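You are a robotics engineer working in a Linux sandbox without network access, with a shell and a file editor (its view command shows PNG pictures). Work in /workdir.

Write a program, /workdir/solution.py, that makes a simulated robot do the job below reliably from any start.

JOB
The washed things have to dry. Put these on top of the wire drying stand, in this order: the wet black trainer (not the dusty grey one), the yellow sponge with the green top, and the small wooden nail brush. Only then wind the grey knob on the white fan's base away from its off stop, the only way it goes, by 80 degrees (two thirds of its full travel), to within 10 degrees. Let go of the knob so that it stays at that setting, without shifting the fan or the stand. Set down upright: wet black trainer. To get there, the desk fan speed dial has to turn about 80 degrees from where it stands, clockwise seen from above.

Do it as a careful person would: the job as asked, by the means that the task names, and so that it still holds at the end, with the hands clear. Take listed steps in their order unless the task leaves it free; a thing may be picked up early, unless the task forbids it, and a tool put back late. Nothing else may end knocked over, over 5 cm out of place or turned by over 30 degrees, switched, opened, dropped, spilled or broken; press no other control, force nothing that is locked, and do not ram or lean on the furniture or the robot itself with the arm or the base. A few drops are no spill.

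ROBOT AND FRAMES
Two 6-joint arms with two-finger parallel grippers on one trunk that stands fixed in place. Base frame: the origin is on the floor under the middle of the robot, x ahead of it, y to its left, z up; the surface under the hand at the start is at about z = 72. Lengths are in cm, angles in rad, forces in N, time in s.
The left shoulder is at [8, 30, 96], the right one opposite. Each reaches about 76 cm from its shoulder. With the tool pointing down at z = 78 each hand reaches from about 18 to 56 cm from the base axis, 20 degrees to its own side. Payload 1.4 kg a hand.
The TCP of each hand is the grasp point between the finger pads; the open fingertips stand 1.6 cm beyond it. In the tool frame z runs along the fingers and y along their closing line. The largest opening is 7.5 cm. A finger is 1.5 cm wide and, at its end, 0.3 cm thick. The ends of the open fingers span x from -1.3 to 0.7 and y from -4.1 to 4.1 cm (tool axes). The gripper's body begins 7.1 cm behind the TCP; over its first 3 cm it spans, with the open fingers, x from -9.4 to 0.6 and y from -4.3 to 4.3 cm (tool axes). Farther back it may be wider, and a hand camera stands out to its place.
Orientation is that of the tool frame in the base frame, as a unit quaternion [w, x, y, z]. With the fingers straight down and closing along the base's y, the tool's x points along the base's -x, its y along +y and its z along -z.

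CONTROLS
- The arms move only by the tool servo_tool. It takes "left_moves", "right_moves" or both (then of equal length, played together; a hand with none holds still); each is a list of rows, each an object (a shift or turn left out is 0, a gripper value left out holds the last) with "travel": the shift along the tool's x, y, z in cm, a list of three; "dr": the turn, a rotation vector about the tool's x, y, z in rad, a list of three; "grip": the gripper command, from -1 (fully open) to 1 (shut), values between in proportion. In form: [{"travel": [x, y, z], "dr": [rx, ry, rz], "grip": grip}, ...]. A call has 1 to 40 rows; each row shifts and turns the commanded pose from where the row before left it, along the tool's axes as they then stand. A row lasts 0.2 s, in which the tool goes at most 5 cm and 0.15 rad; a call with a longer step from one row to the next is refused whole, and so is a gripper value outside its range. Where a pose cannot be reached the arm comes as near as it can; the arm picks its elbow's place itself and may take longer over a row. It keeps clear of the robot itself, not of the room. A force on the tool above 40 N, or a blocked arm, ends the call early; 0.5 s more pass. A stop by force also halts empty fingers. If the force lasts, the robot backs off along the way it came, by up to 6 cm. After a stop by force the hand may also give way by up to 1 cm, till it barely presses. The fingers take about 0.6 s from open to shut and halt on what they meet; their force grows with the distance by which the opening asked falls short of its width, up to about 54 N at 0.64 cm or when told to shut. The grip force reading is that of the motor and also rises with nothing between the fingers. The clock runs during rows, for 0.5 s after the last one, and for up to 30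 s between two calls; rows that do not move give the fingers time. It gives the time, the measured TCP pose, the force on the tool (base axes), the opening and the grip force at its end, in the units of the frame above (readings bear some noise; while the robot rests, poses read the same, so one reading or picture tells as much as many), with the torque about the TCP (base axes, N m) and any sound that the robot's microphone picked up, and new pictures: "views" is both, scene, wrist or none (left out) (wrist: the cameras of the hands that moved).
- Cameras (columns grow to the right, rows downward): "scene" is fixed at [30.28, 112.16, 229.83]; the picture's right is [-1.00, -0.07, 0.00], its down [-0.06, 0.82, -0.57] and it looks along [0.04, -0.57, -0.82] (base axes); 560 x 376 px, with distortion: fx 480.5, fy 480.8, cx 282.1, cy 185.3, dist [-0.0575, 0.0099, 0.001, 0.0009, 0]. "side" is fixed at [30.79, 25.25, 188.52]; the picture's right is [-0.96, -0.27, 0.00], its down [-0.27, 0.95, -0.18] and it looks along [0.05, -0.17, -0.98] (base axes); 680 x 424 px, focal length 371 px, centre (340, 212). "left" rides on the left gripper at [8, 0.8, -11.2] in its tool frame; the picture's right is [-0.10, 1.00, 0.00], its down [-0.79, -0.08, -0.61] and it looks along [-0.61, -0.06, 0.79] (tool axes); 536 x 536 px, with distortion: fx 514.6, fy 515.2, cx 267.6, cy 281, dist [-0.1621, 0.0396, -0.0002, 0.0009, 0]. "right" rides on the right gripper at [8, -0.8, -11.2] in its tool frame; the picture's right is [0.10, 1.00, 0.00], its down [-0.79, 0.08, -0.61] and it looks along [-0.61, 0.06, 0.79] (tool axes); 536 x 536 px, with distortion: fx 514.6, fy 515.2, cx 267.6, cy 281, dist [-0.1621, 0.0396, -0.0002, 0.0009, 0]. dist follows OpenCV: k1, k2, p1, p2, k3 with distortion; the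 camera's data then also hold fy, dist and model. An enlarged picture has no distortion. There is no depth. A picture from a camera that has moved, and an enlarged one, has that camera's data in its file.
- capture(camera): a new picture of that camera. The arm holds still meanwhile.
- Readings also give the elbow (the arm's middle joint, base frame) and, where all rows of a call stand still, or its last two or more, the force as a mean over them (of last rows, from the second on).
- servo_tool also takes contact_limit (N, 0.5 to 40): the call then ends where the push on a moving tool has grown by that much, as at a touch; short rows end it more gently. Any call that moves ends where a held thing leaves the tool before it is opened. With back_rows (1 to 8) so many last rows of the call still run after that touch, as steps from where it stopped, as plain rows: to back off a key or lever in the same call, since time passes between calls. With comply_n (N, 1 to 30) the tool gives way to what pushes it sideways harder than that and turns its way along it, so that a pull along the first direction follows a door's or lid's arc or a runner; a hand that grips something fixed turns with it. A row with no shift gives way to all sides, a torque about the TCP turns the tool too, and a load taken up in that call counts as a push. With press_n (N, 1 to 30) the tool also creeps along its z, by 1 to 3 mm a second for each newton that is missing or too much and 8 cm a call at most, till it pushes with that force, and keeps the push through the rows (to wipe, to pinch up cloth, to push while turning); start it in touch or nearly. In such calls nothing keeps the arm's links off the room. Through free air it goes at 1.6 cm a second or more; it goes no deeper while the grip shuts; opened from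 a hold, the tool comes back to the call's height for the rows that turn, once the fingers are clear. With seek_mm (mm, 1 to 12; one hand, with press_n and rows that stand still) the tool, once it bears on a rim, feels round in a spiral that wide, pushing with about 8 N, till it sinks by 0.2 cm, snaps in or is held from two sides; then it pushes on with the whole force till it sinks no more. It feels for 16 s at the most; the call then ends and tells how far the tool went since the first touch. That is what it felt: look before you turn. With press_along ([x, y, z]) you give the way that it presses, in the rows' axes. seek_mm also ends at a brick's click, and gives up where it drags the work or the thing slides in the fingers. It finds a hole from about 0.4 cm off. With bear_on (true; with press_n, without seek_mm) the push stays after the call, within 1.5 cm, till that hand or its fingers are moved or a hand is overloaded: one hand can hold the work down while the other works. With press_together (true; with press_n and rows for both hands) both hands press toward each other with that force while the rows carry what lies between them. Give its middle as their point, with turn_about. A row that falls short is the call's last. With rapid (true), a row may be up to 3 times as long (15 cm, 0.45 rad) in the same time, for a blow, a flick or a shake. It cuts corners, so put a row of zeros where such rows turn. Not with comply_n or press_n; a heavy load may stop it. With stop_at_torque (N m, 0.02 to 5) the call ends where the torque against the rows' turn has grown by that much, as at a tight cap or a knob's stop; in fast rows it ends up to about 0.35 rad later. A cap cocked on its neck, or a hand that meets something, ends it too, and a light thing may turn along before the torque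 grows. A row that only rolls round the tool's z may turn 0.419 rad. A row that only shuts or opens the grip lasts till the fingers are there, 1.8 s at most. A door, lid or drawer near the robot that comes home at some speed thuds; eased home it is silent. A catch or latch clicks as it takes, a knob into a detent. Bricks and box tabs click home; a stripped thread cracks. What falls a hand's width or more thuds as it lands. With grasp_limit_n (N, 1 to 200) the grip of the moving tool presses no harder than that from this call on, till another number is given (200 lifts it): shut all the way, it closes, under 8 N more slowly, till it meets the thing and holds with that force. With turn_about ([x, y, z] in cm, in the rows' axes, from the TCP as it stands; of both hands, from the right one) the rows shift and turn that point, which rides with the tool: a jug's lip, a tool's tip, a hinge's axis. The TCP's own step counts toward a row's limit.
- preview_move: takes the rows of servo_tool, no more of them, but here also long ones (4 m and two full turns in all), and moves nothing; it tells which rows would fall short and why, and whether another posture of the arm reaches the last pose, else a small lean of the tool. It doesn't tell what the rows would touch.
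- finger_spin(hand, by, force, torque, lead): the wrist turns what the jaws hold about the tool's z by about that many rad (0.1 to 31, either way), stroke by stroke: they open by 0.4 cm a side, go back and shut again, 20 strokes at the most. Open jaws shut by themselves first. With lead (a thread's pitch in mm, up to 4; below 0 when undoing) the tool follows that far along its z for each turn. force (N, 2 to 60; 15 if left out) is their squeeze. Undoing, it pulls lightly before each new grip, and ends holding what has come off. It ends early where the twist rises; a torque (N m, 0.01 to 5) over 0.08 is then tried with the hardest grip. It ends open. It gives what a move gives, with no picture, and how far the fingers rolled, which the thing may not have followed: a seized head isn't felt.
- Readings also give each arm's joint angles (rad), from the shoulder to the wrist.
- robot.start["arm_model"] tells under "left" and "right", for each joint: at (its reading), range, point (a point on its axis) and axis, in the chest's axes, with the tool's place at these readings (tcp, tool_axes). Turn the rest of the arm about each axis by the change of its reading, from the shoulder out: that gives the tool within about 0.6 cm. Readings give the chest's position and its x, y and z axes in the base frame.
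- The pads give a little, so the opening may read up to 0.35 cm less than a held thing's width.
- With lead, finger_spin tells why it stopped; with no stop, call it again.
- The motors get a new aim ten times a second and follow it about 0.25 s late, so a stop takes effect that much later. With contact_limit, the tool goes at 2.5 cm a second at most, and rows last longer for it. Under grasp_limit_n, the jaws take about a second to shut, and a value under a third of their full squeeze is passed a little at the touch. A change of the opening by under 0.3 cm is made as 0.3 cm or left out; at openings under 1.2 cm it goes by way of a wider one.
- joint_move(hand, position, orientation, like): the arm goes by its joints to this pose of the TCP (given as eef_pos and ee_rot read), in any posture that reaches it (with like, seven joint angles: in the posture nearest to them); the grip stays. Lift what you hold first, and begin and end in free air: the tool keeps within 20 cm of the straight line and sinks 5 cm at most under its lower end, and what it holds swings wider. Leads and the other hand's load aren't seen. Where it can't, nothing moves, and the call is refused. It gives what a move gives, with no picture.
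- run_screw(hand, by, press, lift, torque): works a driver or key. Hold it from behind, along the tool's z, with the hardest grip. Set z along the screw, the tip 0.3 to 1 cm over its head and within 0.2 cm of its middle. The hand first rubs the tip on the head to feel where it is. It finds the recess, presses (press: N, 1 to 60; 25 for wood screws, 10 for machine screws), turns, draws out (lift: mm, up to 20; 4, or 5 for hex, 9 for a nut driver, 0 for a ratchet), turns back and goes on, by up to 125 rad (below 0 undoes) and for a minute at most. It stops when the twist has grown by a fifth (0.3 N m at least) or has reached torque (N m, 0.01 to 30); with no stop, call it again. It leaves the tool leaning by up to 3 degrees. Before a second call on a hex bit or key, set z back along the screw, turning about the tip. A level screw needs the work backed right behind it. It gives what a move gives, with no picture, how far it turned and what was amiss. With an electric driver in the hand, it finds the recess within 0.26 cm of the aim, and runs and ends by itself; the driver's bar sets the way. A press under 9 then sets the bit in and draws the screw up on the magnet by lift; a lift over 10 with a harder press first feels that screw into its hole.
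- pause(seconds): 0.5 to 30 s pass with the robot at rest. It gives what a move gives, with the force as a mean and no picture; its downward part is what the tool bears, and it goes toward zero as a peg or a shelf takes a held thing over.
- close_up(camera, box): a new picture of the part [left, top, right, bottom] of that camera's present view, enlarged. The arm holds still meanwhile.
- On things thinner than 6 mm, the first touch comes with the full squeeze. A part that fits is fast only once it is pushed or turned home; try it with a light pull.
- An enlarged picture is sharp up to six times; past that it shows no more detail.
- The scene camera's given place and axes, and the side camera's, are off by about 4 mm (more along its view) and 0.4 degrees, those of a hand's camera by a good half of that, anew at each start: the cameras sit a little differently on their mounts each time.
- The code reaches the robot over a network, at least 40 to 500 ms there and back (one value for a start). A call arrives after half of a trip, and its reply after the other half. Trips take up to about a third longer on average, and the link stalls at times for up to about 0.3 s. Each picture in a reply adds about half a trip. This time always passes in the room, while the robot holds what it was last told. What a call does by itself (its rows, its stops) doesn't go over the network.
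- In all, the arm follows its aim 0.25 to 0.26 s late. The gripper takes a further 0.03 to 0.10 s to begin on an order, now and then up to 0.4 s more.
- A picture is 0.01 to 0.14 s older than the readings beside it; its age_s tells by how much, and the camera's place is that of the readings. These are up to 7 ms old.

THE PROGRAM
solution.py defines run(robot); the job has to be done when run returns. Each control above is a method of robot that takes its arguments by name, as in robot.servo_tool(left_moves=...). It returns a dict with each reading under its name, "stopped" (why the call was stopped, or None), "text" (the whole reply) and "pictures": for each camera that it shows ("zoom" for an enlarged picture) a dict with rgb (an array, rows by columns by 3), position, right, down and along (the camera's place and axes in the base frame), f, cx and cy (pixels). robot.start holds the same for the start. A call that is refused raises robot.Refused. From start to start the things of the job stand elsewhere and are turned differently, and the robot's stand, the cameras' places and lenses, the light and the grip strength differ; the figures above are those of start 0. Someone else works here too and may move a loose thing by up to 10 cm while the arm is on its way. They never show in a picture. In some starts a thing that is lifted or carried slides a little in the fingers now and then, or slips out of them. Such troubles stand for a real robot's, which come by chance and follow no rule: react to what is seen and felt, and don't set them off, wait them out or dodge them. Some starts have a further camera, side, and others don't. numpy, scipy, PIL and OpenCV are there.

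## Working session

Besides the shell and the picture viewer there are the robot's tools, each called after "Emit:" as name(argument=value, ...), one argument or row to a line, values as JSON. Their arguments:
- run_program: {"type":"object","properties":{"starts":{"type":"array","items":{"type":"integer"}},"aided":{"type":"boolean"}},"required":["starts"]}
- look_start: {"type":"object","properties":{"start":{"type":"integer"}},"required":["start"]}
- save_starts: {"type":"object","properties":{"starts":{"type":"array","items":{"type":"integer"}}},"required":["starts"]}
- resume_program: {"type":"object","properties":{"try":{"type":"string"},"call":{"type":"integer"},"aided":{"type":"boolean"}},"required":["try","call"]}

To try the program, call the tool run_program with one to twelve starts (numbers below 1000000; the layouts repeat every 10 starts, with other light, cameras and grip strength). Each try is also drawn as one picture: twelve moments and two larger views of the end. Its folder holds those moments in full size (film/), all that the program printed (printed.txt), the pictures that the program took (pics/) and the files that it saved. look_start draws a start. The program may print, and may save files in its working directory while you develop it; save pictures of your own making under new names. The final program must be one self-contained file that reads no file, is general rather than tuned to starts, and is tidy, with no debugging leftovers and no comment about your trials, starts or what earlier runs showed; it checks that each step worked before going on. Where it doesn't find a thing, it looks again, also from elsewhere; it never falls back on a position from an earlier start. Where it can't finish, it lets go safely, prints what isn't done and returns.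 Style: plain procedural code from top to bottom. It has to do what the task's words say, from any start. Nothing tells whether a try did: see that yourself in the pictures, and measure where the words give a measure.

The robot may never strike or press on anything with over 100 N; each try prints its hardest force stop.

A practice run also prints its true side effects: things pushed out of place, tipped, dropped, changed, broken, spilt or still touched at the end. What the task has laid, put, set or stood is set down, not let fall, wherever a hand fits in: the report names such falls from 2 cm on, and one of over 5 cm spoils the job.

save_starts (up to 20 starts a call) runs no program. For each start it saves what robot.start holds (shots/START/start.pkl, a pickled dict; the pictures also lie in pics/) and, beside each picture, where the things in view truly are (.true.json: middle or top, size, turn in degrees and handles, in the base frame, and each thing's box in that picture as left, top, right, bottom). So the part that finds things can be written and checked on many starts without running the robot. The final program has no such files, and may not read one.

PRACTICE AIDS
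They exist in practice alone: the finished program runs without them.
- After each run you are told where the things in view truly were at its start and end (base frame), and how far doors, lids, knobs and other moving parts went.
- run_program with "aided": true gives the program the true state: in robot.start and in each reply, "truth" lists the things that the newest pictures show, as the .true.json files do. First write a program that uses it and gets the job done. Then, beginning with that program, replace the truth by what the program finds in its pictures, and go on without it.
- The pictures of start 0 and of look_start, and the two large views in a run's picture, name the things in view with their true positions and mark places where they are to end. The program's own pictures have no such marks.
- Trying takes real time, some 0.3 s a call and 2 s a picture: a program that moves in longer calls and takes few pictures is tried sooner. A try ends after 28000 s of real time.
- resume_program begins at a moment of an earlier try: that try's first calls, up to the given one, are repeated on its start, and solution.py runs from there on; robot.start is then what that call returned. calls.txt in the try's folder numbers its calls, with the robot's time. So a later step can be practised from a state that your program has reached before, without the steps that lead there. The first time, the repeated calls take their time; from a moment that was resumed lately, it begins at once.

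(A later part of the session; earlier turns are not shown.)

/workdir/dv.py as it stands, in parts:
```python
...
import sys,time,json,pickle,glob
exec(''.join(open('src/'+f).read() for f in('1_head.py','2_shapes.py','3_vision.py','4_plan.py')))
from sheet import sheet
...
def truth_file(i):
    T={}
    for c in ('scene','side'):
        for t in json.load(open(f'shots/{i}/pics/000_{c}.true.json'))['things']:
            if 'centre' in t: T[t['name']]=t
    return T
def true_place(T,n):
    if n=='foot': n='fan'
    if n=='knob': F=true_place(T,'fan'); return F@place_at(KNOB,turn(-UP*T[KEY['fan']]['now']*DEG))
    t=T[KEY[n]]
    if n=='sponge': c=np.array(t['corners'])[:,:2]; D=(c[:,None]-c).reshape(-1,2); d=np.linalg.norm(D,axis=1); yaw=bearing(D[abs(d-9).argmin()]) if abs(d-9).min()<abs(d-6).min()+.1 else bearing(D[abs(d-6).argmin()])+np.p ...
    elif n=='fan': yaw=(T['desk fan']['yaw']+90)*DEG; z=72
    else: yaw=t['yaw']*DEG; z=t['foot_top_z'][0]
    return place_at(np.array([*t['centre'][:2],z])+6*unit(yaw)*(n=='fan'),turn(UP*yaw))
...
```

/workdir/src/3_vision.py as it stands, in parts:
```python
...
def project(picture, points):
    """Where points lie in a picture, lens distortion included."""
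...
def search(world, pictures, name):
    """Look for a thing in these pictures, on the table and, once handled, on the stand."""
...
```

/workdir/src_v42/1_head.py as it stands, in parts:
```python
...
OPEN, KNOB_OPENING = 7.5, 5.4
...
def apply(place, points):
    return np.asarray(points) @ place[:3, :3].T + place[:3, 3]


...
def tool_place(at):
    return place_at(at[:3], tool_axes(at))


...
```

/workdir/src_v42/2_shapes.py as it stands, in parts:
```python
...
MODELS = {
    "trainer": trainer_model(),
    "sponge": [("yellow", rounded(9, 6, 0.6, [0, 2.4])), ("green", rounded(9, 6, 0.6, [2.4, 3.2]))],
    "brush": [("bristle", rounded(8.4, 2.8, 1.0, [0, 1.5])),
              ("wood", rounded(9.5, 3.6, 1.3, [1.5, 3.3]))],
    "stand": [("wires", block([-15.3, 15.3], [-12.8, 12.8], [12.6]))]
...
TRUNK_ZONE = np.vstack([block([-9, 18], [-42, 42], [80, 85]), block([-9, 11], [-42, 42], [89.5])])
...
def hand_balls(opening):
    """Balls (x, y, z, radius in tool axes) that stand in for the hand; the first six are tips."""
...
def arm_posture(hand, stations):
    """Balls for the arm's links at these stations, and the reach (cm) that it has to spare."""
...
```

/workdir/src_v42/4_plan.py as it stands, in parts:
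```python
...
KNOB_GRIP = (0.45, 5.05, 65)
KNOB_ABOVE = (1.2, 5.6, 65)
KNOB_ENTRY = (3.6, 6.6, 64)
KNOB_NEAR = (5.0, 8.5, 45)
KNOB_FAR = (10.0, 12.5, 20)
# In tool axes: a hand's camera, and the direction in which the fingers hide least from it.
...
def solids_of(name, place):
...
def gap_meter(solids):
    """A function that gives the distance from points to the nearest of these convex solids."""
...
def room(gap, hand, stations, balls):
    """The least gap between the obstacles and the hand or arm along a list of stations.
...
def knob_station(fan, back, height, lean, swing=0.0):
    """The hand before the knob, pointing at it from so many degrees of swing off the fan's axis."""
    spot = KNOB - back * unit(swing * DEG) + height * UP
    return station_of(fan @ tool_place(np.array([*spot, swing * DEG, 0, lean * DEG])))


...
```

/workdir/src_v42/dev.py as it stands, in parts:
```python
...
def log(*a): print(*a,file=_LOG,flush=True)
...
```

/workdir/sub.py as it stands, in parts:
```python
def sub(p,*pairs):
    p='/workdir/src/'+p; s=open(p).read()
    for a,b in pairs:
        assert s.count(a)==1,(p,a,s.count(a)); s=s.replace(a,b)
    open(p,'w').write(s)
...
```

View /workdir/runs/112_start320/film.png

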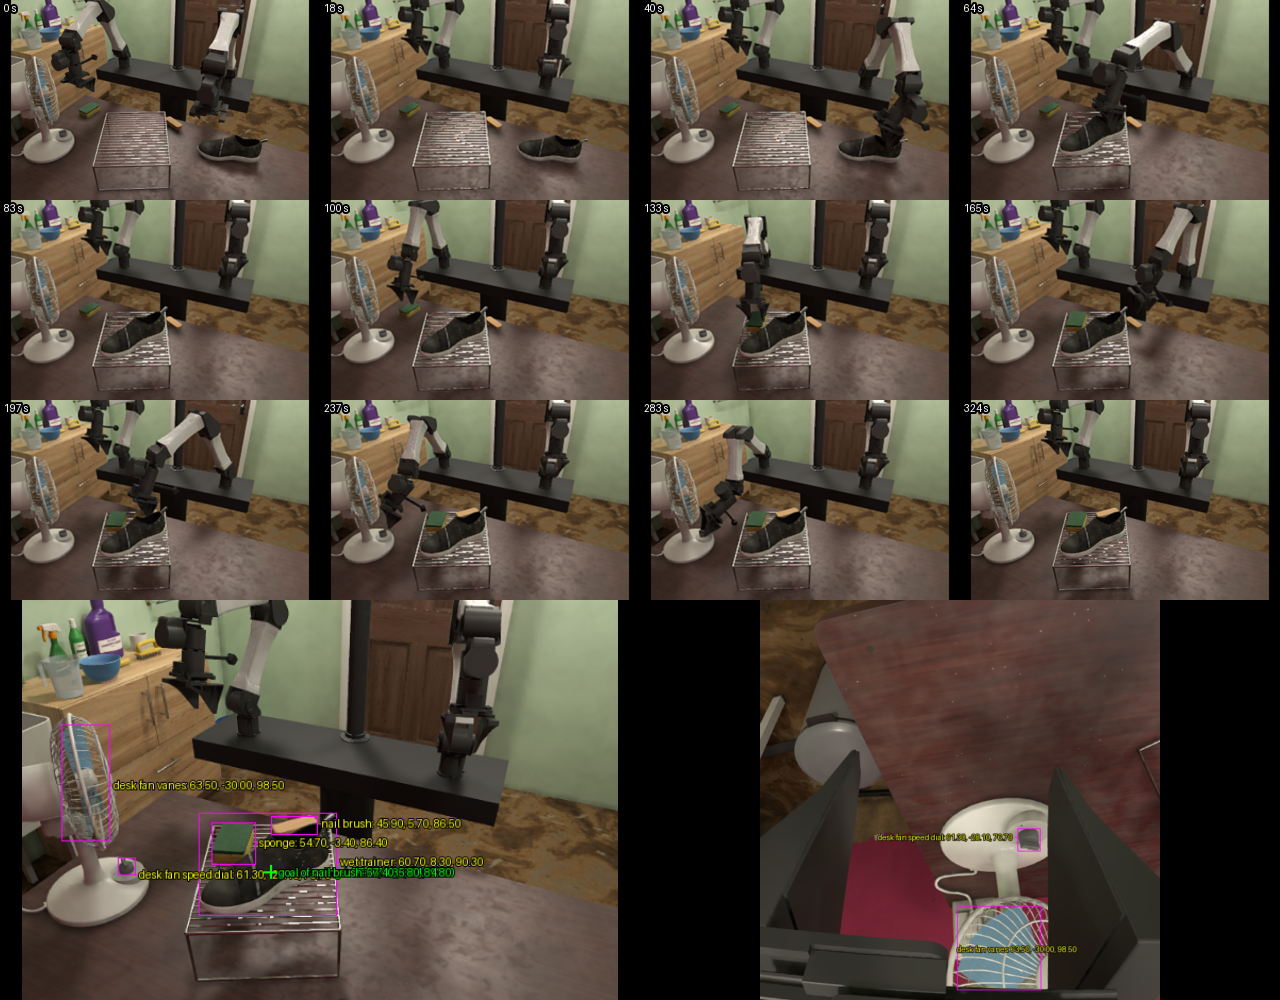

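```bash
cd /workdir && ls runs/112_start320/film; python3 - <<'E'
from PIL import Image
import glob
f=sorted(glob.glob('runs/112_start320/film/*'))
print(f)
a=[Image.open(x).convert('RGB') for x in [f[9],'runs/112_start320/pics/140_right.png','runs/112_start320/pics/146_right.png']]
print([x.size for x in a])
a=[x.resize((x.width*536//x.height,536)) for x in a]
W=sum(x.width for x in a); s=Image.new('RGB',(W,536)); x0=0
for x in a: s.paste(x,(x0,0)); x0+=x.width
s.save('v/s320.png')
E
```

```text
00_0s.png
01_18s.png
02_40s.png
03_64s.png
04_83s.png
05_100s.png
06_133s.png
07_165s.png
08_197s.png
09_237s.png
10_283s.png
11_324s.png
['runs/112_start320/film/00_0s.png', 'runs/112_start320/film/01_18s.png', 'runs/112_start320/film/02_40s.png', 'runs/112_start320/film/03_64s.png', 'runs/112_start320/film/04_83s.png', 'runs/112_start320/film/05_100s.png', 'runs/112_start320/film/06_133s.png', 'runs/112_start320/film/07_165s.png', 'runs/112_start320/film/08_197s.png', 'runs/112_start320/film/09_237s.png', 'runs/112_start320/film/10_283s.png', 'runs/112_start320/film/11_324s.png']
[(640, 400), (536, 536), (536, 536)]
```

View /workdir/v/s320.png

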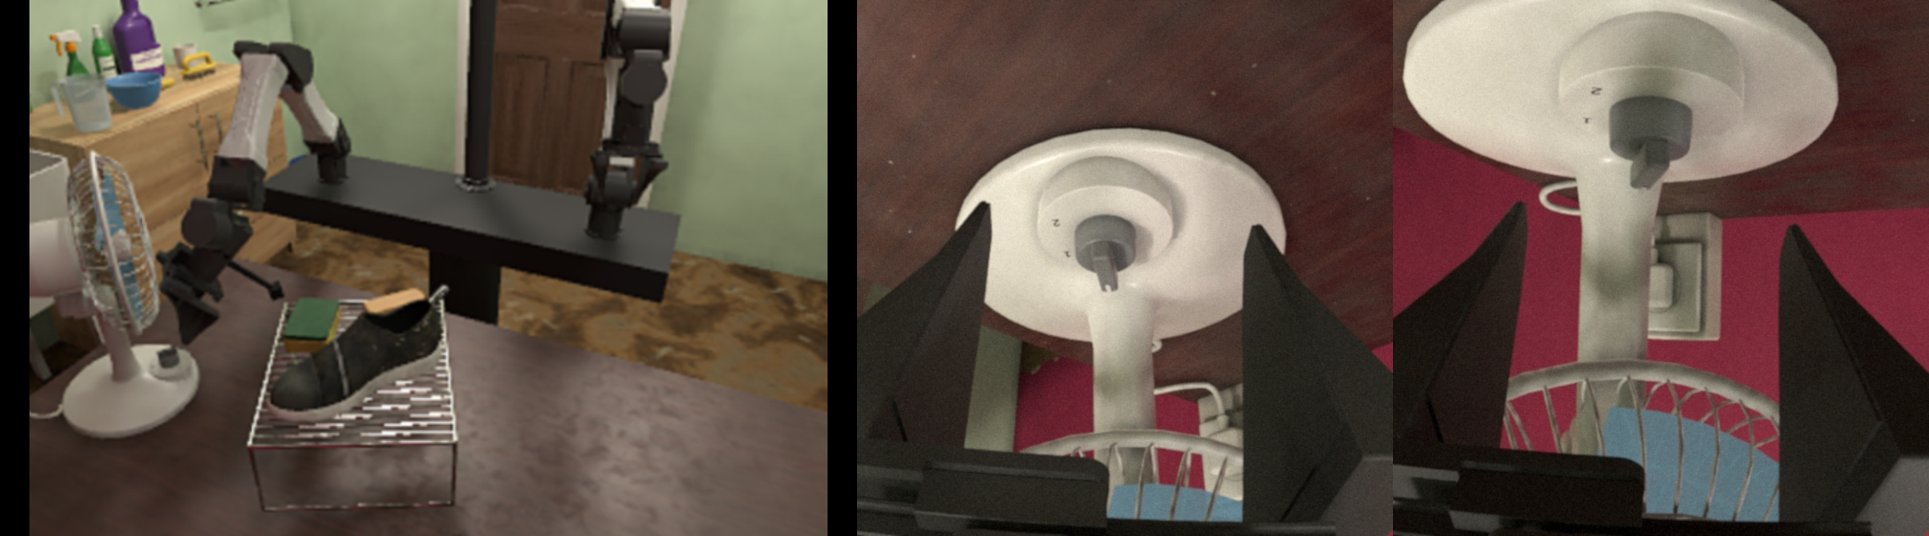

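```bash
cd /workdir && cat > t54.py <<'E'
import glob,re,sys
for d in sorted(glob.glob('runs/0[89]*/log.txt')+glob.glob('runs/1*/log.txt')):
    L=open(d).read().split('\n')
    i=[k for k,l in enumerate(L) if 'fit foot' in l]
    s=[l for l in L if 'search fan' in l]
    if not i or not s: continue
    j=max(k for k in range(i[0]) if 'path' in L[k])
    F=[re.search(r'F \[(.*?)\]',l).group(1).split()[0] for l in L[j:i[0]] if ' F [' in l]
    moved=sum('truth desk fan' in l for l in L[j:i[0]])
    k=[k for k,l in enumerate(L) if 'fit profile' in l]
    k=k[0] if k else len(L)
    F2=[re.search(r'F \[(.*?)\]',l).group(1).split()[0]+('STOP' if 'STOP' in l else '') for l in L[i[0]:k] if ' F [' in l]
    moved2=sum('truth desk fan' in l for l in L[i[0]:k])
    print(d[5:-8],s[0].split('err')[1].split('tilt')[0],'F',','.join(F),'moved',moved,'|',L[i[0]].split('q ')[1].split('tilt')[0],'F',','.join(F2),moved2)
E
python3 t54.py | cut -c1-190
```

```text
081_start223  [-0.1 -0.2  0.  -5.1]  F -11 moved 0 | 0.81 up [-2.  2.] moved 2.0 err [ 0.3  0.1  1.1 -1.1]  F -7,-5,-2 0
081_start228  [ 0.6 -0.3  0.  -2.2]  F -6 moved 0 | 0.78 up [1. 1.] moved 2.0 err [-1.  -0.9  0.2 -3.5]  F -8,-2,0,0 0
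082_start230  [-0.  -0.5  0.  -7.2]  F -10,-8 moved 0 | 0.84 up [-1.  4.] moved 3.5 err [ 0.9 -0.   0.7  4.6]  F -7,-3,1,1 0
082_start231  [ 0.4 -1.4  0.  -6.3]  F -12,-9 moved 0 | 0.87 up [-2.  2.] moved 2.8 err [ 0.7 -0.1  0.8  0. ]  F -8,-5,1,3,-4 0
082_start232  [ 0.3 -0.9  0.  -7.3]  F 5,-3,-5 moved 0 | 0.86 up [0. 0.] moved 2.5 err [-0.4  0.4  0.2 -1.5]  F -10,2,1,4 0
082_start233  [ 0.1 -1.4  0.  -5.3]  F -10 moved 0 | 0.83 up [-2.  1.] moved 2.5 err [ 0.   0.   0.9 -1.3]  F -8,-3,1,2 0
082_start234  [ 0.7  0.   0.  -4.7]  F -7 moved 0 | 0.73 up [-2.  1.] moved 2.1 err [0.6 0.6 0.8 1.7]  F -6,-3,1,2 0
082_start235  [-0.  -0.9  0.  -7.4]  F -12,-8 moved 0 | 0.85 up [-0.  2.] moved 2.5 err [-0.   0.   0.6  0.6]  F -9,-1,3,0 0
082_start236  [-0.1 -1.3  0.  -8.9]  F -11 moved 0 | 0.78 up [2. 0.] moved 2.7 err [-1.  -0.  -0.2 -2.5]  F -7,-2,1,-3 0
082_start237  [-0.2 -1.6  0.  -6.2]  F -10 moved 0 | 0.89 up [-2.  2.] moved 3.5 err [-0.1  0.2  1.4  0.2]  F -12,-4,0,5,0 0
082_start238  [ 0.1 -1.9  0.  -7.2]  F -10,-5 moved 0 | 0.78 up [1. 1.] moved 1.7 err [-0.6 -1.2 -0.4 -4.1]  F -8,2,-1,0,-2 0
082_start239  [-0.6 -0.   0.  -3.5]  F -8 moved 0 | 0.82 up [-1.  3.] moved 1.9 err [ 0.4 -0.2  0.3  0.1]  F -7,-2,-1,2 0
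082_start248  [ 0.3 -0.2  0.  -5.3]  F -6 moved 0 | 0.75 up [1. 2.] moved 1.4 err [-0.8 -0.7 -0.1 -4.4]  F -5,0,-2 0
095_start260  [-0.1 -0.6  0.  -7.5]  F -8 moved 0 | 0.87 up [-2.  4.] moved 4.5 err [1.2 0.8 1.  5.2]  F -8,-3,0,0 0
095_start261  [-0.5 -0.9  0.  -2.5]  F -11 moved 0 | 0.82 up [-2.  2.] moved 2.4 err [-0.3  0.3  1.   0.6]  F -8,-4,1,1 0
095_start262  [ 0.5 -1.2  0.  -5.9]  F -1,-1 moved 0 | 0.87 up [-0. -0.] moved 2.7 err [-0.5  0.3  0.3 -1.4]  F -9,-7,0,1,-4 0
095_start263  [ 0.6 -0.6  0.  -5.4]  F -10 moved 0 | 0.84 up [-1.  2.] moved 2.5 err [-0.2  0.5  0.9 -0.5]  F -6,-4,1 0
095_start264  [ 0.5 -0.5  0.  -5.5]  F -10,-8 moved 0 | 0.84 up [-3.  0.] moved 3.7 err [0.4 1.5 1.1 2.2]  F -7,4,0,0,1 0
095_start265  [-0.3 -0.4  0.  -3.7]  F -9 moved 0 | 0.79 up [-1.  2.] moved 1.9 err [-0.2  0.4  0.8  0.7]  F -8,-2,0,1 0
095_start266  [-0.1 -0.3  0.  -2.9]  F -9 moved 0 | 0.76 up [2. 0.] moved 1.4 err [-0.9  0.  -0.6 -1.7]  F -5,-4,0,-2 0
095_start267  [ 0.6 -0.6  0.  -6.1]  F -7,-3,0 moved 0 | 0.87 up [-2.  2.] moved 2.2 err [ 0.3  0.1  1.1 -0.8]  F -8,-7,3,3,-3 0
095_start268  [-0.4  0.1  0.  -2.1]  F -6 moved 0 | 0.74 up [1. 2.] moved 1.4 err [-1.3 -0.5 -0.1 -3.5]  F -4,0,-3,-3,-3 0
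095_start269  [-0.5 -0.4  0.  -5.8]  F -9,-12 moved 0 | 0.84 up [-1.  3.] moved 2.3 err [ 0.4 -0.4  0.6 -0.4]  F -1,-3,0,1 0
095_start278  [ 0.2  0.   0.  -4.8]  F -3 moved 0 | 0.77 up [0. 1.] moved 1.0 err [-0.5 -0.4  0.2 -4.1]  F -2,-2,1,0 0
095_start288  [-0.2  0.1  0.  -2. ]  F -8 moved 0 | 0.78 up [1. 2.] moved 1.3 err [-0.8 -0.7 -0.2 -3.7]  F -6,-4,-2,-3 0
097_start1020  [ 0.2 -0.4  0.  -4.9]  F -10 moved 0 | 0.88 up [-1.  4.] moved 3.4 err [0.6 0.9 1.1 4.2]  F -10,-1,0 0
097_start1027  [-0.4 -0.9  0.  -7.3]  F -6,-4,-4 moved 0 | 0.88 up [-2.  2.] moved 3.2 err [ 0.   0.4  1.3 -0.4]  F -11,-5,0,1 0
102_start290  [-0.4 -0.6  0.  -8.2]  F -11,-3 moved 0 | 0.88 up [-1.  4.] moved 4.1 err [0.2 0.8 1.2 4.5]  F -8,-5,3,1,3 0
102_start292  [ 0.6 -0.9  0.  -5.4]  F -10,-13 moved 0 | 0.82 up [ 0. -0.] moved 2.0 err [-0.6 -0.1 -0.  -1.9]  F -10,-1,0,1 0
102_start293  [-0.4 -0.6  0.  -6. ]  F -11 moved 0 | 0.83 up [-2.  2.] moved 2.6 err [ 0.1  0.5  1.  -0.6]  F -7,-4,1,1 0
102_start294  [-0.2 -0.6  0.  -4.4]  F -7 moved 0 | 0.82 up [-3.  1.] moved 3.3 err [0.9 0.6 0.9 2.9]  F -7,-3,1,1 0
102_start295  [ 0.7 -0.2  0.  -7.4]  F -12 moved 0 | 0.80 up [-1.  2.] moved 1.9 err [0.6 0.1 0.4 0.8]  F -8,-6,2,0,-5 0
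102_start296  [ 0.5 -1.   0.  -3.7]  F -10 moved 0 | 0.75 up [2. 1.] moved 2.1 err [-1.  -0.1 -0.4 -2.2]  F -9,-2,0,-2 0
102_start297  [-0.  -0.9  0.  -6.6]  F -10 moved 0 | 0.88 up [-2.  2.] moved 2.7 err [ 0.1  0.2  1.2 -1.5]  F -10,0,4 0
102_start299  [ 0.  -0.9  0.  -7. ]  F -13,-12 moved 0 | 0.82 up [-1.  3.] moved 2.2 err [-0.  -0.3  0.9 -0.9]  F -6,-2,1,2,1 0
102_start302  [-0.  -0.7  0.  -6.4]  F -2,-6,5 moved 0 | 0.81 up [-1.  0.] moved 1.3 err [-0.4 -0.4  0.2 -2.3]  F -9,-11,-4,2,1 0
102_start303  [-0.  -0.9  0.  -2.7]  F -9,-7 moved 0 | 0.80 up [-2.  1.] moved 2.0 err [ 0.   0.2  1.  -0.9]  F -8,-4,2,-1 0
102_start307  [-0.3 -0.8  0.  -5.7]  F 1 moved 0 | 0.87 up [-3.  2.] moved 2.4 err [ 0.1  0.1  0.8 -0.7]  F -10,-5,1,0 0
102_start312  [-0.2 -1.3  0.  -3.9]  F -13 moved 0 | 0.84 up [-1. -0.] moved 1.6 err [-0.1 -0.1  0.3 -2. ]  F -10,-2,0,1 0
112_start1035  [-0.1 -1.2  0.  -1. ]  F -10,-12 moved 0 | 0.80 up [-1.  3.] moved 1.7 err [-0.1 -0.3  0.8  0.7]  F -8,-4,0,1 0
112_start313  [ 0.7 -0.2  0.  -7.9]  F -11 moved 0 | 0.77 up [-1.  1.] moved 2.2 err [ 0.5  0.5  0.6 -0.8]  F -9,-3,-2,0 0
112_start314  [ 0.3 -0.4  0.  -4.9]  F -9 moved 0 | 0.83 up [-2.  1.] moved 3.3 err [0.2 1.4 1.  2.1]  F -5,0,2 0
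112_start315  [ -0.2  -1.2   0.  -10.9]  F -12 moved 0 | 0.86 up [-0.  2.] moved 3.4 err [-0.3  0.1  0.6  0.4]  F -8,-2,2 0
112_start316  [ 0.   0.4  0.  -2.3]  F 0 moved 0 | 0.76 up [2. 1.] moved 1.2 err [-1.   0.2 -0.2 -1.6]  F -8,0,-3,2 0
112_start317  [ 0.2 -0.8  0.  -8. ]  F -6,-1,0 moved 0 | 0.87 up [-2.  2.] moved 3.4 err [ 0.8  0.6  1.3 -0.2]  F -10,-6,-2,0,-4 0
112_start318  [ 0.2 -0.1  0.  -3.5]  F -6,-6 moved 0 | 0.77 up [1. 1.] moved 1.5 err [-0.7 -1.  -0.1 -4.6]  F -8,-2,1,-3 0
112_start319  [ 0.3 -0.6  0.  -5.8]  F -11 moved 0 | 0.83 up [-1.  3.] moved 2.1 err [-0.   0.   0.8  0.6]  F -7,-4,0,1 0
112_start320  [-0.  -1.6  0.  -9. ]  F -11,-14,-1 moved 2 | 0.88 up [0. 3.] moved 4.1 err [0.2 0.2 1.4 2.6]  F 3STOP,-6,-5,0,2 1
112_start321  [ 0.5 -0.3  0.  -5.5]  F -13 moved 0 | 0.84 up [-2.  2.] moved 2.3 err [1.  0.1 0.9 0.9]  F -7,0,-1,3 0
```

```bash
cd /workdir && export OMP_NUM_THREADS=1 OPENBLAS_NUM_THREADS=1 && cat > t55.py <<'E'
exec(open('dv.py').read())
for pose in [(10,12.5,20),(11,12.5,20),(12,12.5,20),(13,12.5,20),(12,13.5,20),(12,12.5,25),(5,8.5,45),(5.5,8.5,45),(6,8.5,45),(5.5,8,48),KNOB_ENTRY,KNOB_ABOVE,KNOB_GRIP]:
    out=[]
    for i in range(10):
        T=truth_file(i); fan=true_place(T,'fan'); st=true_place(T,'stand')
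        at=knob_station(fan,*pose)[None]
        gf=gap_meter([apply(fan,p) for c,p in MODELS['fan'] if c in('cage','casing')])
        g=room(gf,'right',at,hand_balls(OPEN))
        palm=gf(apply(tool_place(at[0]),np.array([[x,y,z] for x in np.linspace(-9.4,.6,6) for y in np.linspace(-6.4,6.4,9) for z in(-9.5,-7.4,-5.3)]))).min()
        gs=room(gap_meter(solids_of('stand',st)),'right',at,hand_balls(OPEN))
        gt=room(gap_meter([TRUNK_ZONE]),'right',at,hand_balls(OPEN))
        out.append((g,palm,gs,gt,arm_posture('right',at)[1][0]))
    out=np.array(out); print(pose,'fan %.1f palm %.1f'%tuple(out[0,:2]),'stand',out[:,2].round(1),'trunk %.1f spare %.1f'%tuple(out[:,3:].min(0)))
E
python3 t55.py
```

```text
(10, 12.5, 20) fan 2.1 palm 1.7 stand [5.6 4.3 5.2 4.1 7.6 4.9 4.1 5.5 5.8 5.2] trunk 20.0 spare 1.5
(11, 12.5, 20) fan 3.1 palm 2.7 stand [4.7 4.1 4.6 4.  7.1 4.1 3.5 4.9 5.8 4.6] trunk 19.2 spare 2.1
(12, 12.5, 20) fan 4.1 palm 3.6 stand [4.1 4.  4.1 3.4 6.7 4.1 2.9 4.4 5.3 4.1] trunk 18.5 spare 2.7
(13, 12.5, 20) fan 5.0 palm 4.6 stand [3.9 3.4 4.1 2.8 6.3 3.6 2.2 4.1 4.7 4.1] trunk 17.7 spare 3.3
(12, 13.5, 20) fan 3.9 palm 3.5 stand [4.8 4.  5.  3.4 6.7 4.3 3.1 5.1 5.3 4.9] trunk 18.5 spare 2.4
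(12, 12.5, 25) fan 4.7 palm 4.2 stand [4.  3.8 4.  3.2 6.5 4.  2.7 4.1 4.8 4. ] trunk 18.0 spare 4.1
(5, 8.5, 45) fan 1.8 palm 1.3 stand [2.2 3.8 5.2 2.8 8.6 2.4 2.4 5.7 6.2 4.6] trunk 22.2 spare 6.4
(5.5, 8.5, 45) fan 2.3 palm 1.8 stand [2.4 3.5 4.9 2.5 8.4 2.1 2.1 5.4 5.9 4.3] trunk 21.8 spare 6.7
(6, 8.5, 45) fan 2.8 palm 2.2 stand [2.7 3.2 4.6 2.2 8.1 1.7 1.8 5.2 5.6 4. ] trunk 21.4 spare 7.0
(5.5, 8, 48) fan 2.9 palm 2.4 stand [2.5 3.4 4.8 2.4 8.  2.  2.5 5.6 5.9 4.6] trunk 21.0 spare 7.6
(3.6, 6.6, 64) fan 4.1 palm 3.7 stand [1.1 2.7 4.  1.7 6.3 1.6 1.1 4.4 5.  3.3] trunk 15.6 spare 8.2
(1.2, 5.6, 65) fan 2.1 palm 1.8 stand [2.3 3.9 5.  3.1 6.8 3.2 2.5 5.  4.9 4.7] trunk 16.3 spare 8.6
(0.45, 5.05, 65) fan 1.5 palm 1.2 stand [3.  4.4 4.5 3.6 7.2 3.8 3.  4.7 5.4 4.5] trunk 16.1 spare 8.7
```

```bash
cd /workdir && export OMP_NUM_THREADS=1 OPENBLAS_NUM_THREADS=1 && cat > t56.py <<'E'
exec(open('dv.py').read())
for pose in [(10,12.5,20),(12,12.5,20),(12,12.5,24),(5,8.5,45),(5.5,8.5,45),(5.5,8.3,46),(5.6,8.2,46),(5.5,8,48)]:
    out=[]
    for i in range(10):
        T=truth_file(i); fan=true_place(T,'fan'); st=true_place(T,'stand')
        at=knob_station(fan,*pose)[None]; P=tool_place(at[0])
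        gf=gap_meter([apply(fan,p) for c,p in MODELS['fan'] if c in('cage','casing')])
        out.append((room(gf,'right',at,hand_balls(OPEN)),room(gap_meter(solids_of('stand',st)),'right',at,hand_balls(OPEN))))
    pic=dict(position=apply(P,[8,-.8,-11.2]),right=P[:3,:3]@[.1,1,0],down=P[:3,:3]@[-.79,.08,-.61],along=P[:3,:3]@[-.61,.06,.79],f=514.6,cx=267.6,cy=281,dist=[-.162,.04,0,0,0])
    px=project(pic,apply(fan,np.array([[-10.2,0,0],[-6,0,5],[10.2,0,1]])))
    print(pose,np.min(out,0).round(1),px.round(0).tolist())
E
python3 t56.py
python3 - <<'E'
from sub import *
sub('4_plan.py',("KNOB_NEAR = (5.0, 8.5, 45)","KNOB_NEAR = (5.5, 8.3, 46)"),("KNOB_FAR = (10.0, 12.5, 20)","KNOB_FAR = (12.0, 12.5, 24)"))
E
./build.sh dev
```

```text
(10, 12.5, 20) [1.7 4.1] [[265.0, 123.0], [254.0, 253.0], [242.0, 328.0]]
(12, 12.5, 20) [3.8 2.9] [[262.0, 152.0], [252.0, 274.0], [241.0, 339.0]]
(12, 12.5, 24) [4.6 2.7] [[264.0, 133.0], [253.0, 256.0], [243.0, 314.0]]
(5, 8.5, 45) [1.8 2.2] [[285.0, 6.0], [265.0, 193.0], [254.0, 207.0]]
(5.5, 8.5, 45) [2.3 2.1] [[283.0, 16.0], [264.0, 197.0], [253.0, 209.0]]
(5.5, 8.3, 46) [2.5 2. ] [[283.0, 18.0], [264.0, 199.0], [254.0, 206.0]]
(5.6, 8.2, 46) [2.6 1.9] [[283.0, 22.0], [263.0, 203.0], [253.0, 207.0]]
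(5.5, 8, 48) [2.9 2. ] [[284.0, 20.0], [264.0, 202.0], [254.0, 198.0]]
1624 solution.py
```

Emit:
run_program(
  starts=[320,330,331,332,333,334,335,336,337,338,339,346],
  aided=true,
)

```text
start 320: the program ran to its end; ended at 362 s after 179 calls; force stops 0; side effects: none; picture: runs/113_start320/film.png
truly, at the start (base frame, cm): wet trainer middle [39.6, 39.9, 77.5], turned -78.0 degrees; wire drying stand top [57.4, 5.8, 84.8], turned -154.0 degrees; sponge middle [38.1, -32.7, 73.6]; nail brush middle [31.5, 12.0, 73.7], turned 63.0 degrees; desk fan speed dial middle [61.3, -28.2, 76.7], turned to 0.0 degrees (shut 0.0, open 120.0); desk fan vanes middle [63.5, -30.0, 98.5], turned to -0.6 degrees (shut 0.0, open 180.0); desk fan middle [66.7, -32.6, 91.9], turned -129.0 degrees; wire drying stand middle [57.4, 5.8, 78.4], turned -154.0 degrees
truly, at the end (base frame, cm): wet trainer middle [60.6, 7.9, 90.3], turned -36.0 degrees; wire drying stand top [57.4, 5.8, 84.8], turned -153.0 degrees; sponge middle [54.6, -3.5, 86.4]; nail brush middle [46.1, 5.8, 86.5], turned 144.0 degrees; desk fan speed dial middle [61.3, -28.1, 76.7], turned to 84.2 degrees (shut 0.0, open 120.0); desk fan vanes middle [63.5, -29.9, 98.5], turned to 204487.1 degrees (shut 0.0, open 180.0)
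truly, parts that move: desk fan speed dial turns from 0 (shut) to 120 (open) degrees: 0 at the start, 0 to 84.2 on the way, 84.2 at the end; desk fan vanes turns from 0 (shut) to 180 (open) degrees: -0.6 at the start, -0.6 to 204487 on the way, 204487 at the end
Done: trainer, sponge and brush are on the stand, and the knob is set.

start 330: the program ran to its end; ended at 319 s after 190 calls; force stops 0; side effects: none; picture: runs/113_start330/film.png
truly, at the start (base frame, cm): wet trainer middle [39.6, 39.9, 77.5], turned -78.0 degrees; wire drying stand top [57.4, 5.8, 84.8], turned -154.0 degrees; sponge middle [38.1, -32.7, 73.6]; nail brush middle [31.5, 12.0, 73.7], turned 63.0 degrees; desk fan speed dial middle [61.3, -28.2, 76.7], turned to 0.0 degrees (shut 0.0, open 120.0); desk fan vanes middle [63.5, -30.0, 98.5], turned to -0.6 degrees (shut 0.0, open 180.0); desk fan middle [66.7, -32.6, 91.9], turned -129.0 degrees; wire drying stand middle [57.4, 5.8, 78.4], turned -154.0 degrees
truly, at the end (base frame, cm): wet trainer middle [60.0, 8.6, 90.3], turned -35.0 degrees; wire drying stand top [57.4, 5.8, 84.8], turned -153.0 degrees; sponge middle [54.2, -3.1, 86.4]; nail brush middle [45.5, 5.7, 86.5], turned 139.0 degrees; desk fan speed dial middle [61.3, -28.2, 76.7], turned to 79.9 degrees (shut 0.0, open 120.0); desk fan vanes middle [63.5, -30.0, 98.5], turned to 233477.6 degrees (shut 0.0, open 180.0)
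truly, parts that move: desk fan speed dial turns from 0 (shut) to 120 (open) degrees: 0 at the start, 0 to 79.9 on the way, 79.9 at the end; desk fan vanes turns from 0 (shut) to 180 (open) degrees: -0.6 at the start, -0.6 to 233478 on the way, 233478 at the end
Done: trainer, sponge and brush are on the stand, and the knob is set.

start 331: the program ran to its end; ended at 268 s after 150 calls; force stops 0; side effects: none; picture: runs/113_start331/film.png
truly, at the start (base frame, cm): wet trainer middle [33.0, 32.4, 77.5], turned -66.0 degrees; wire drying stand top [58.2, 3.7, 84.8], turned -93.0 degrees; sponge middle [34.2, -17.0, 73.6]; nail brush middle [38.3, 10.6, 73.7], turned 118.0 degrees; desk fan speed dial middle [61.3, -28.2, 76.7], turned to 0.0 degrees (shut 0.0, open 120.0); desk fan vanes middle [63.5, -30.0, 98.5], turned to -0.6 degrees (shut 0.0, open 180.0); desk fan middle [66.7, -32.6, 91.9], turned -129.0 degrees; wire drying stand middle [58.2, 3.7, 78.4], turned -93.0 degrees
truly, at the end (base frame, cm): wet trainer middle [57.1, 11.3, 90.3], turned -30.0 degrees; wire drying stand top [58.2, 3.7, 84.8], turned -93.0 degrees; sponge middle [62.7, -4.0, 86.4]; nail brush middle [51.1, -1.2, 86.5], turned 120.0 degrees; desk fan speed dial middle [61.3, -28.2, 76.7], turned to 78.5 degrees (shut 0.0, open 120.0); desk fan vanes middle [63.5, -30.0, 98.5], turned to 90456.4 degrees (shut 0.0, open 180.0)
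truly, parts that move: desk fan speed dial turns from 0 (shut) to 120 (open) degrees: 0 at the start, 0 to 78.5 on the way, 78.5 at the end; desk fan vanes turns from 0 (shut) to 180 (open) degrees: -0.6 at the start, -0.6 to 90456.4 on the way, 90456.4 at the end
Done: trainer, sponge and brush are on the stand, and the knob is set.

start 332: the program ran to its end; ended at 285 s after 147 calls; force stops 0; side effects: none; picture: runs/113_start332/film.png
truly, at the start (base frame, cm): wet trainer middle [42.0, 41.7, 77.5], turned -95.0 degrees; wire drying stand top [60.4, 4.9, 84.8], turned -96.0 degrees; sponge middle [46.3, -22.0, 73.6]; nail brush middle [35.2, 1.8, 73.7], turned 12.0 degrees; desk fan speed dial middle [66.3, -28.2, 76.7], turned to 0.0 degrees (shut 0.0, open 120.0); desk fan vanes middle [68.5, -30.0, 98.5], turned to -0.6 degrees (shut 0.0, open 180.0); desk fan middle [71.7, -32.6, 91.9], turned -129.0 degrees; wire drying stand middle [60.4, 4.9, 78.4], turned -96.0 degrees
truly, at the end (base frame, cm): wet trainer middle [60.0, 14.2, 90.3], turned -20.0 degrees; wire drying stand top [60.4, 4.9, 84.8], turned -96.0 degrees; sponge middle [61.4, -4.7, 86.4]; nail brush middle [54.4, 2.8, 86.5], turned -29.0 degrees; desk fan speed dial middle [66.3, -28.1, 76.7], turned to 78.7 degrees (shut 0.0, open 120.0)
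truly, parts that move: desk fan speed dial turns from 0 (shut) to 120 (open) degrees: 0 at the start, 0 to 78.7 on the way, 78.7 at the end; desk fan vanes turns from 0 (shut) to 180 (open) degrees: -0.6 at the start, -0.6 to 66901.3 on the way, 66901.3 at the end
Done: trainer, sponge and brush are on the stand, and the knob is set.

start 333: the program ran to its end; ended at 330 s after 161 calls; force stops 0; side effects: none; picture: runs/113_start333/film.png
truly, at the start (base frame, cm): wet trainer middle [49.3, 30.1, 77.5], turned 180.0 degrees; wire drying stand top [58.8, 0.8, 84.8], turned -180.0 degrees; sponge middle [33.5, -22.6, 73.6]; nail brush middle [28.6, 0.5, 73.7], turned 42.0 degrees; desk fan speed dial middle [61.3, -28.2, 76.7], turned to 0.0 degrees (shut 0.0, open 120.0); desk fan vanes middle [63.5, -30.0, 98.5], turned to -0.6 degrees (shut 0.0, open 180.0); desk fan middle [66.7, -32.6, 91.9], turned -129.0 degrees; wire drying stand middle [58.8, 0.8, 78.4], turned -180.0 degrees
truly, at the end (base frame, cm): wet trainer middle [54.3, 7.4, 90.3], turned 166.0 degrees; wire drying stand top [58.8, 0.8, 84.8], turned -180.0 degrees; sponge middle [63.3, -6.5, 86.4]; nail brush middle [52.0, -3.2, 86.5], turned 153.0 degrees; desk fan speed dial middle [61.3, -28.2, 76.7], turned to 78.9 degrees (shut 0.0, open 120.0); desk fan vanes middle [63.5, -30.0, 98.5], turned to 98229.9 degrees (shut 0.0, open 180.0)
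truly, parts that move: desk fan speed dial turns from 0 (shut) to 120 (open) degrees: 0 at the start, 0 to 78.9 on the way, 78.9 at the end; desk fan vanes turns from 0 (shut) to 180 (open) degrees: -0.6 at the start, -0.6 to 98229.9 on the way, 98229.9 at the end
Done: trainer, sponge and brush are on the stand, and the knob is set.

start 334: the program ran to its end; ended at 265 s after 144 calls; force stops 0; side effects: none; picture: runs/113_start334/film.png
truly, at the start (base frame, cm): wet trainer middle [32.7, 36.1, 77.5], turned 26.0 degrees; wire drying stand top [53.4, -0.4, 84.8], turned 166.0 degrees; sponge middle [29.0, -14.1, 73.6]; nail brush middle [27.9, 9.2, 73.7], turned -127.0 degrees; desk fan speed dial middle [56.3, -33.2, 76.7], turned to 0.0 degrees (shut 0.0, open 120.0); desk fan vanes middle [58.5, -35.0, 98.5], turned to -0.6 degrees (shut 0.0, open 180.0); desk fan middle [61.7, -37.6, 91.9], turned -129.0 degrees; wire drying stand middle [53.4, -0.4, 78.4], turned 166.0 degrees; desk fan cord middle [76.3, -47.8, 73.2]
truly, at the end (base frame, cm): wet trainer middle [42.9, 3.7, 90.3], turned -99.0 degrees; wire drying stand top [53.4, -0.4, 84.8], turned 166.0 degrees; sponge middle [56.5, 4.2, 86.4]; nail brush middle [50.1, -7.4, 86.5], turned -152.0 degrees; desk fan speed dial middle [56.3, -33.1, 76.7], turned to 78.6 degrees (shut 0.0, open 120.0); desk fan vanes middle [58.5, -34.9, 98.5], turned to 99188.9 degrees (shut 0.0, open 180.0); desk fan middle [61.7, -37.6, 91.9], turned -129.0 degrees
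truly, parts that move: desk fan speed dial turns from 0 (shut) to 120 (open) degrees: 0 at the start, 0 to 78.6 on the way, 78.6 at the end; desk fan vanes turns from 0 (shut) to 180 (open) degrees: -0.6 at the start, -0.6 to 99188.9 on the way, 99188.9 at the end
Done: trainer, sponge and brush are on the stand, and the knob is set.

start 335: the program ran to its end; ended at 275 s after 153 calls; force stops 0; side effects: none; picture: runs/113_start335/film.png
truly, at the start (base frame, cm): wet trainer middle [51.5, 33.1, 77.5], turned -178.0 degrees; wire drying stand top [53.1, 4.3, 84.8], turned -80.0 degrees; sponge middle [38.5, -26.2, 73.6]; nail brush middle [29.2, 6.0, 73.7], turned 65.0 degrees; desk fan speed dial middle [61.3, -28.2, 76.7], turned to 0.0 degrees (shut 0.0, open 120.0); desk fan vanes middle [63.5, -30.0, 98.5], turned to -0.6 degrees (shut 0.0, open 180.0); desk fan middle [66.7, -32.6, 91.9], turned -129.0 degrees; wire drying stand middle [53.1, 4.3, 78.4], turned -80.0 degrees
truly, at the end (base frame, cm): wet trainer middle [51.2, 13.0, 90.3], turned -179.0 degrees; wire drying stand top [53.1, 4.3, 84.8], turned -80.0 degrees; sponge middle [58.7, -1.9, 86.4]; nail brush middle [47.2, 1.5, 86.5], turned 45.0 degrees; desk fan speed dial middle [61.3, -28.2, 76.7], turned to 79.5 degrees (shut 0.0, open 120.0); desk fan vanes middle [63.5, -30.0, 98.5], turned to 88689.5 degrees (shut 0.0, open 180.0)
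truly, parts that move: desk fan speed dial turns from 0 (shut) to 120 (open) degrees: 0 at the start, 0 to 79.5 on the way, 79.5 at the end; desk fan vanes turns from 0 (shut) to 180 (open) degrees: -0.6 at the start, -0.6 to 88689.5 on the way, 88689.5 at the end
Done: trainer, sponge and brush are on the stand, and the knob is set.

start 336: the program ran to its end; ended at 302 s after 147 calls; force stops 0; side effects: none; picture: runs/113_start336/film.png
truly, at the start (base frame, cm): wet trainer middle [53.0, 39.5, 77.5], turned 133.0 degrees; wire drying stand top [49.1, 2.7, 84.8], turned 91.0 degrees; sponge middle [29.5, -24.0, 73.6]; nail brush middle [29.2, 13.4, 73.7], turned -105.0 degrees; desk fan speed dial middle [61.3, -28.2, 76.7], turned to 0.0 degrees (shut 0.0, open 120.0); desk fan vanes middle [63.5, -30.0, 98.5], turned to -0.6 degrees (shut 0.0, open 180.0); desk fan middle [66.7, -32.6, 91.9], turned -129.0 degrees; wire drying stand middle [49.1, 2.7, 78.4], turned 91.0 degrees
truly, at the end (base frame, cm): wet trainer middle [40.8, 4.9, 90.3], turned 89.0 degrees; wire drying stand top [49.1, 2.7, 84.8], turned 91.0 degrees; sponge middle [54.4, -1.6, 86.4]; nail brush middle [51.8, 10.7, 86.5], turned -112.0 degrees; desk fan speed dial middle [61.3, -28.1, 76.7], turned to 78.6 degrees (shut 0.0, open 120.0); desk fan vanes middle [63.5, -30.0, 98.5], turned to 90986.4 degrees (shut 0.0, open 180.0); wire drying stand middle [49.1, 2.7, 78.4], turned 91.0 degrees
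truly, parts that move: desk fan speed dial turns from 0 (shut) to 120 (open) degrees: 0 at the start, 0 to 78.6 on the way, 78.6 at the end; desk fan vanes turns from 0 (shut) to 180 (open) degrees: -0.6 at the start, -0.6 to 90986.4 on the way, 90986.4 at the end
Done: trainer, sponge and brush are on the stand, and the knob is set.

start 337: the program ran to its end; ended at 282 s after 149 calls; force stops 0; side effects: none; picture: runs/113_start337/film.png
truly, at the start (base frame, cm): wet trainer middle [43.2, 36.4, 77.5], turned 170.0 degrees; wire drying stand top [58.0, 5.5, 84.8], turned 83.0 degrees; sponge middle [44.2, -23.5, 73.6]; nail brush middle [36.4, 16.0, 73.7], turned 152.0 degrees; desk fan speed dial middle [66.3, -28.2, 76.7], turned to 0.0 degrees (shut 0.0, open 120.0); desk fan vanes middle [68.5, -30.0, 98.5], turned to -0.6 degrees (shut 0.0, open 180.0); wire drying stand middle [58.0, 5.5, 78.4], turned 83.0 degrees; desk fan middle [71.7, -32.6, 91.9], turned -129.0 degrees
truly, at the end (base frame, cm): wet trainer middle [57.1, 17.3, 90.3], turned 150.0 degrees; wire drying stand top [58.0, 5.5, 84.8], turned 83.0 degrees; sponge middle [58.1, -3.5, 86.4]; nail brush middle [53.0, 6.7, 86.5], turned 155.0 degrees; desk fan speed dial middle [66.3, -28.2, 76.7], turned to 79.7 degrees (shut 0.0, open 120.0)
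truly, parts that move: desk fan speed dial turns from 0 (shut) to 120 (open) degrees: 0 at the start, 0 to 79.7 on the way, 79.7 at the end; desk fan vanes turns from 0 (shut) to 180 (open) degrees: -0.6 at the start, -0.6 to 66446.7 on the way, 66446.7 at the end
Done: trainer, sponge and brush are on the stand, and the knob is set.

start 338: the program ran to its end; ended at 264 s after 150 calls; force stops 0; side effects: none; picture: runs/113_start338/film.png
truly, at the start (base frame, cm): wet trainer middle [36.9, 36.9, 77.5], turned 47.0 degrees; wire drying stand top [49.9, 3.6, 84.8], turned 176.0 degrees; sponge middle [30.0, -29.0, 73.6]; nail brush middle [24.9, 5.3, 73.7], turned 91.0 degrees; desk fan speed dial middle [56.3, -28.2, 76.7], turned to 0.0 degrees (shut 0.0, open 120.0); wire drying stand middle [49.9, 3.6, 78.4], turned 176.0 degrees; desk fan vanes middle [58.5, -30.0, 98.5], turned to -0.6 degrees (shut 0.0, open 180.0); desk fan middle [61.7, -32.6, 91.9], turned -129.0 degrees
truly, at the end (base frame, cm): wet trainer middle [51.7, 10.0, 90.3], turned -18.0 degrees; wire drying stand top [49.9, 3.6, 84.8], turned 177.0 degrees; sponge middle [42.2, -0.9, 86.4]; nail brush middle [53.1, -4.1, 86.5], turned 21.0 degrees; desk fan speed dial middle [56.3, -28.2, 76.7], turned to 78.2 degrees (shut 0.0, open 120.0); desk fan vanes middle [58.5, -30.0, 98.5], turned to 104185.6 degrees (shut 0.0, open 180.0); desk fan middle [61.7, -32.6, 91.9], turned -129.0 degrees
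truly, parts that move: desk fan speed dial turns from 0 (shut) to 120 (open) degrees: 0 at the start, 0 to 78.2 on the way, 78.2 at the end; desk fan vanes turns from 0 (shut) to 180 (open) degrees: -0.6 at the start, -0.6 to 104186 on the way, 104186 at the end
Done: trainer, sponge and brush are on the stand, and the knob is set.

start 339: the program ran to its end; ended at 266 s after 151 calls; force stops 0; side effects: none; picture: runs/113_start339/film.png
truly, at the start (base frame, cm): wet trainer middle [46.7, 40.6, 77.5], turned -136.0 degrees; wire drying stand top [51.6, 4.8, 84.8], turned 89.0 degrees; sponge middle [28.9, -14.9, 73.6]; nail brush middle [29.2, 14.9, 73.7], turned 52.0 degrees; desk fan speed dial middle [61.3, -28.2, 76.7], turned to 0.0 degrees (shut 0.0, open 120.0); desk fan vanes middle [63.5, -30.0, 98.5], turned to -0.6 degrees (shut 0.0, open 180.0); desk fan middle [66.7, -32.6, 91.9], turned -129.0 degrees; wire drying stand middle [51.6, 4.8, 78.4], turned 89.0 degrees
truly, at the end (base frame, cm): wet trainer middle [50.7, 11.3, 90.3], turned 153.0 degrees; wire drying stand top [51.6, 4.8, 84.8], turned 89.0 degrees; sponge middle [53.2, -3.6, 86.4]; nail brush middle [43.6, -1.1, 86.5], turned 99.0 degrees; desk fan speed dial middle [61.3, -28.2, 76.7], turned to 79.1 degrees (shut 0.0, open 120.0); desk fan vanes middle [63.5, -30.0, 98.5], turned to 85408.1 degrees (shut 0.0, open 180.0)
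truly, parts that move: desk fan speed dial turns from 0 (shut) to 120 (open) degrees: 0 at the start, 0 to 79.1 on the way, 79.1 at the end; desk fan vanes turns from 0 (shut) to 180 (open) degrees: -0.6 at the start, -0.6 to 85408.1 on the way, 85408.1 at the end
Done: trainer, sponge and brush are on the stand, and the knob is set.

start 346: the program ran to its end; ended at 322 s after 144 calls; force stops 0; side effects: none; picture: runs/113_start346/film.png
truly, at the start (base frame, cm): wet trainer middle [53.0, 39.5, 77.5], turned 133.0 degrees; wire drying stand top [49.1, 2.7, 84.8], turned 91.0 degrees; sponge middle [29.5, -24.0, 73.6]; nail brush middle [29.2, 13.4, 73.7], turned -105.0 degrees; desk fan speed dial middle [61.3, -28.2, 76.7], turned to 0.0 degrees (shut 0.0, open 120.0); desk fan vanes middle [63.5, -30.0, 98.5], turned to -0.6 degrees (shut 0.0, open 180.0); desk fan middle [66.7, -32.6, 91.9], turned -129.0 degrees; wire drying stand middle [49.1, 2.7, 78.4], turned 91.0 degrees
truly, at the end (base frame, cm): wet trainer middle [41.6, 4.7, 90.3], turned 81.0 degrees; wire drying stand top [49.1, 2.7, 84.8], turned 91.0 degrees; sponge middle [53.6, -4.2, 86.4]; nail brush middle [55.5, 10.1, 86.5], turned -79.0 degrees; desk fan speed dial middle [61.3, -28.2, 76.7], turned to 80.4 degrees (shut 0.0, open 120.0); desk fan vanes middle [63.5, -30.0, 98.5], turned to 99113.2 degrees (shut 0.0, open 180.0)
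truly, parts that move: desk fan speed dial turns from 0 (shut) to 120 (open) degrees: 0 at the start, 0 to 80.4 on the way, 80.4 at the end; desk fan vanes turns from 0 (shut) to 180 (open) degrees: -0.6 at the start, -0.6 to 99113.2 on the way, 99113.2 at the end
Done: trainer, sponge and brush are on the stand, and the knob is set.
```

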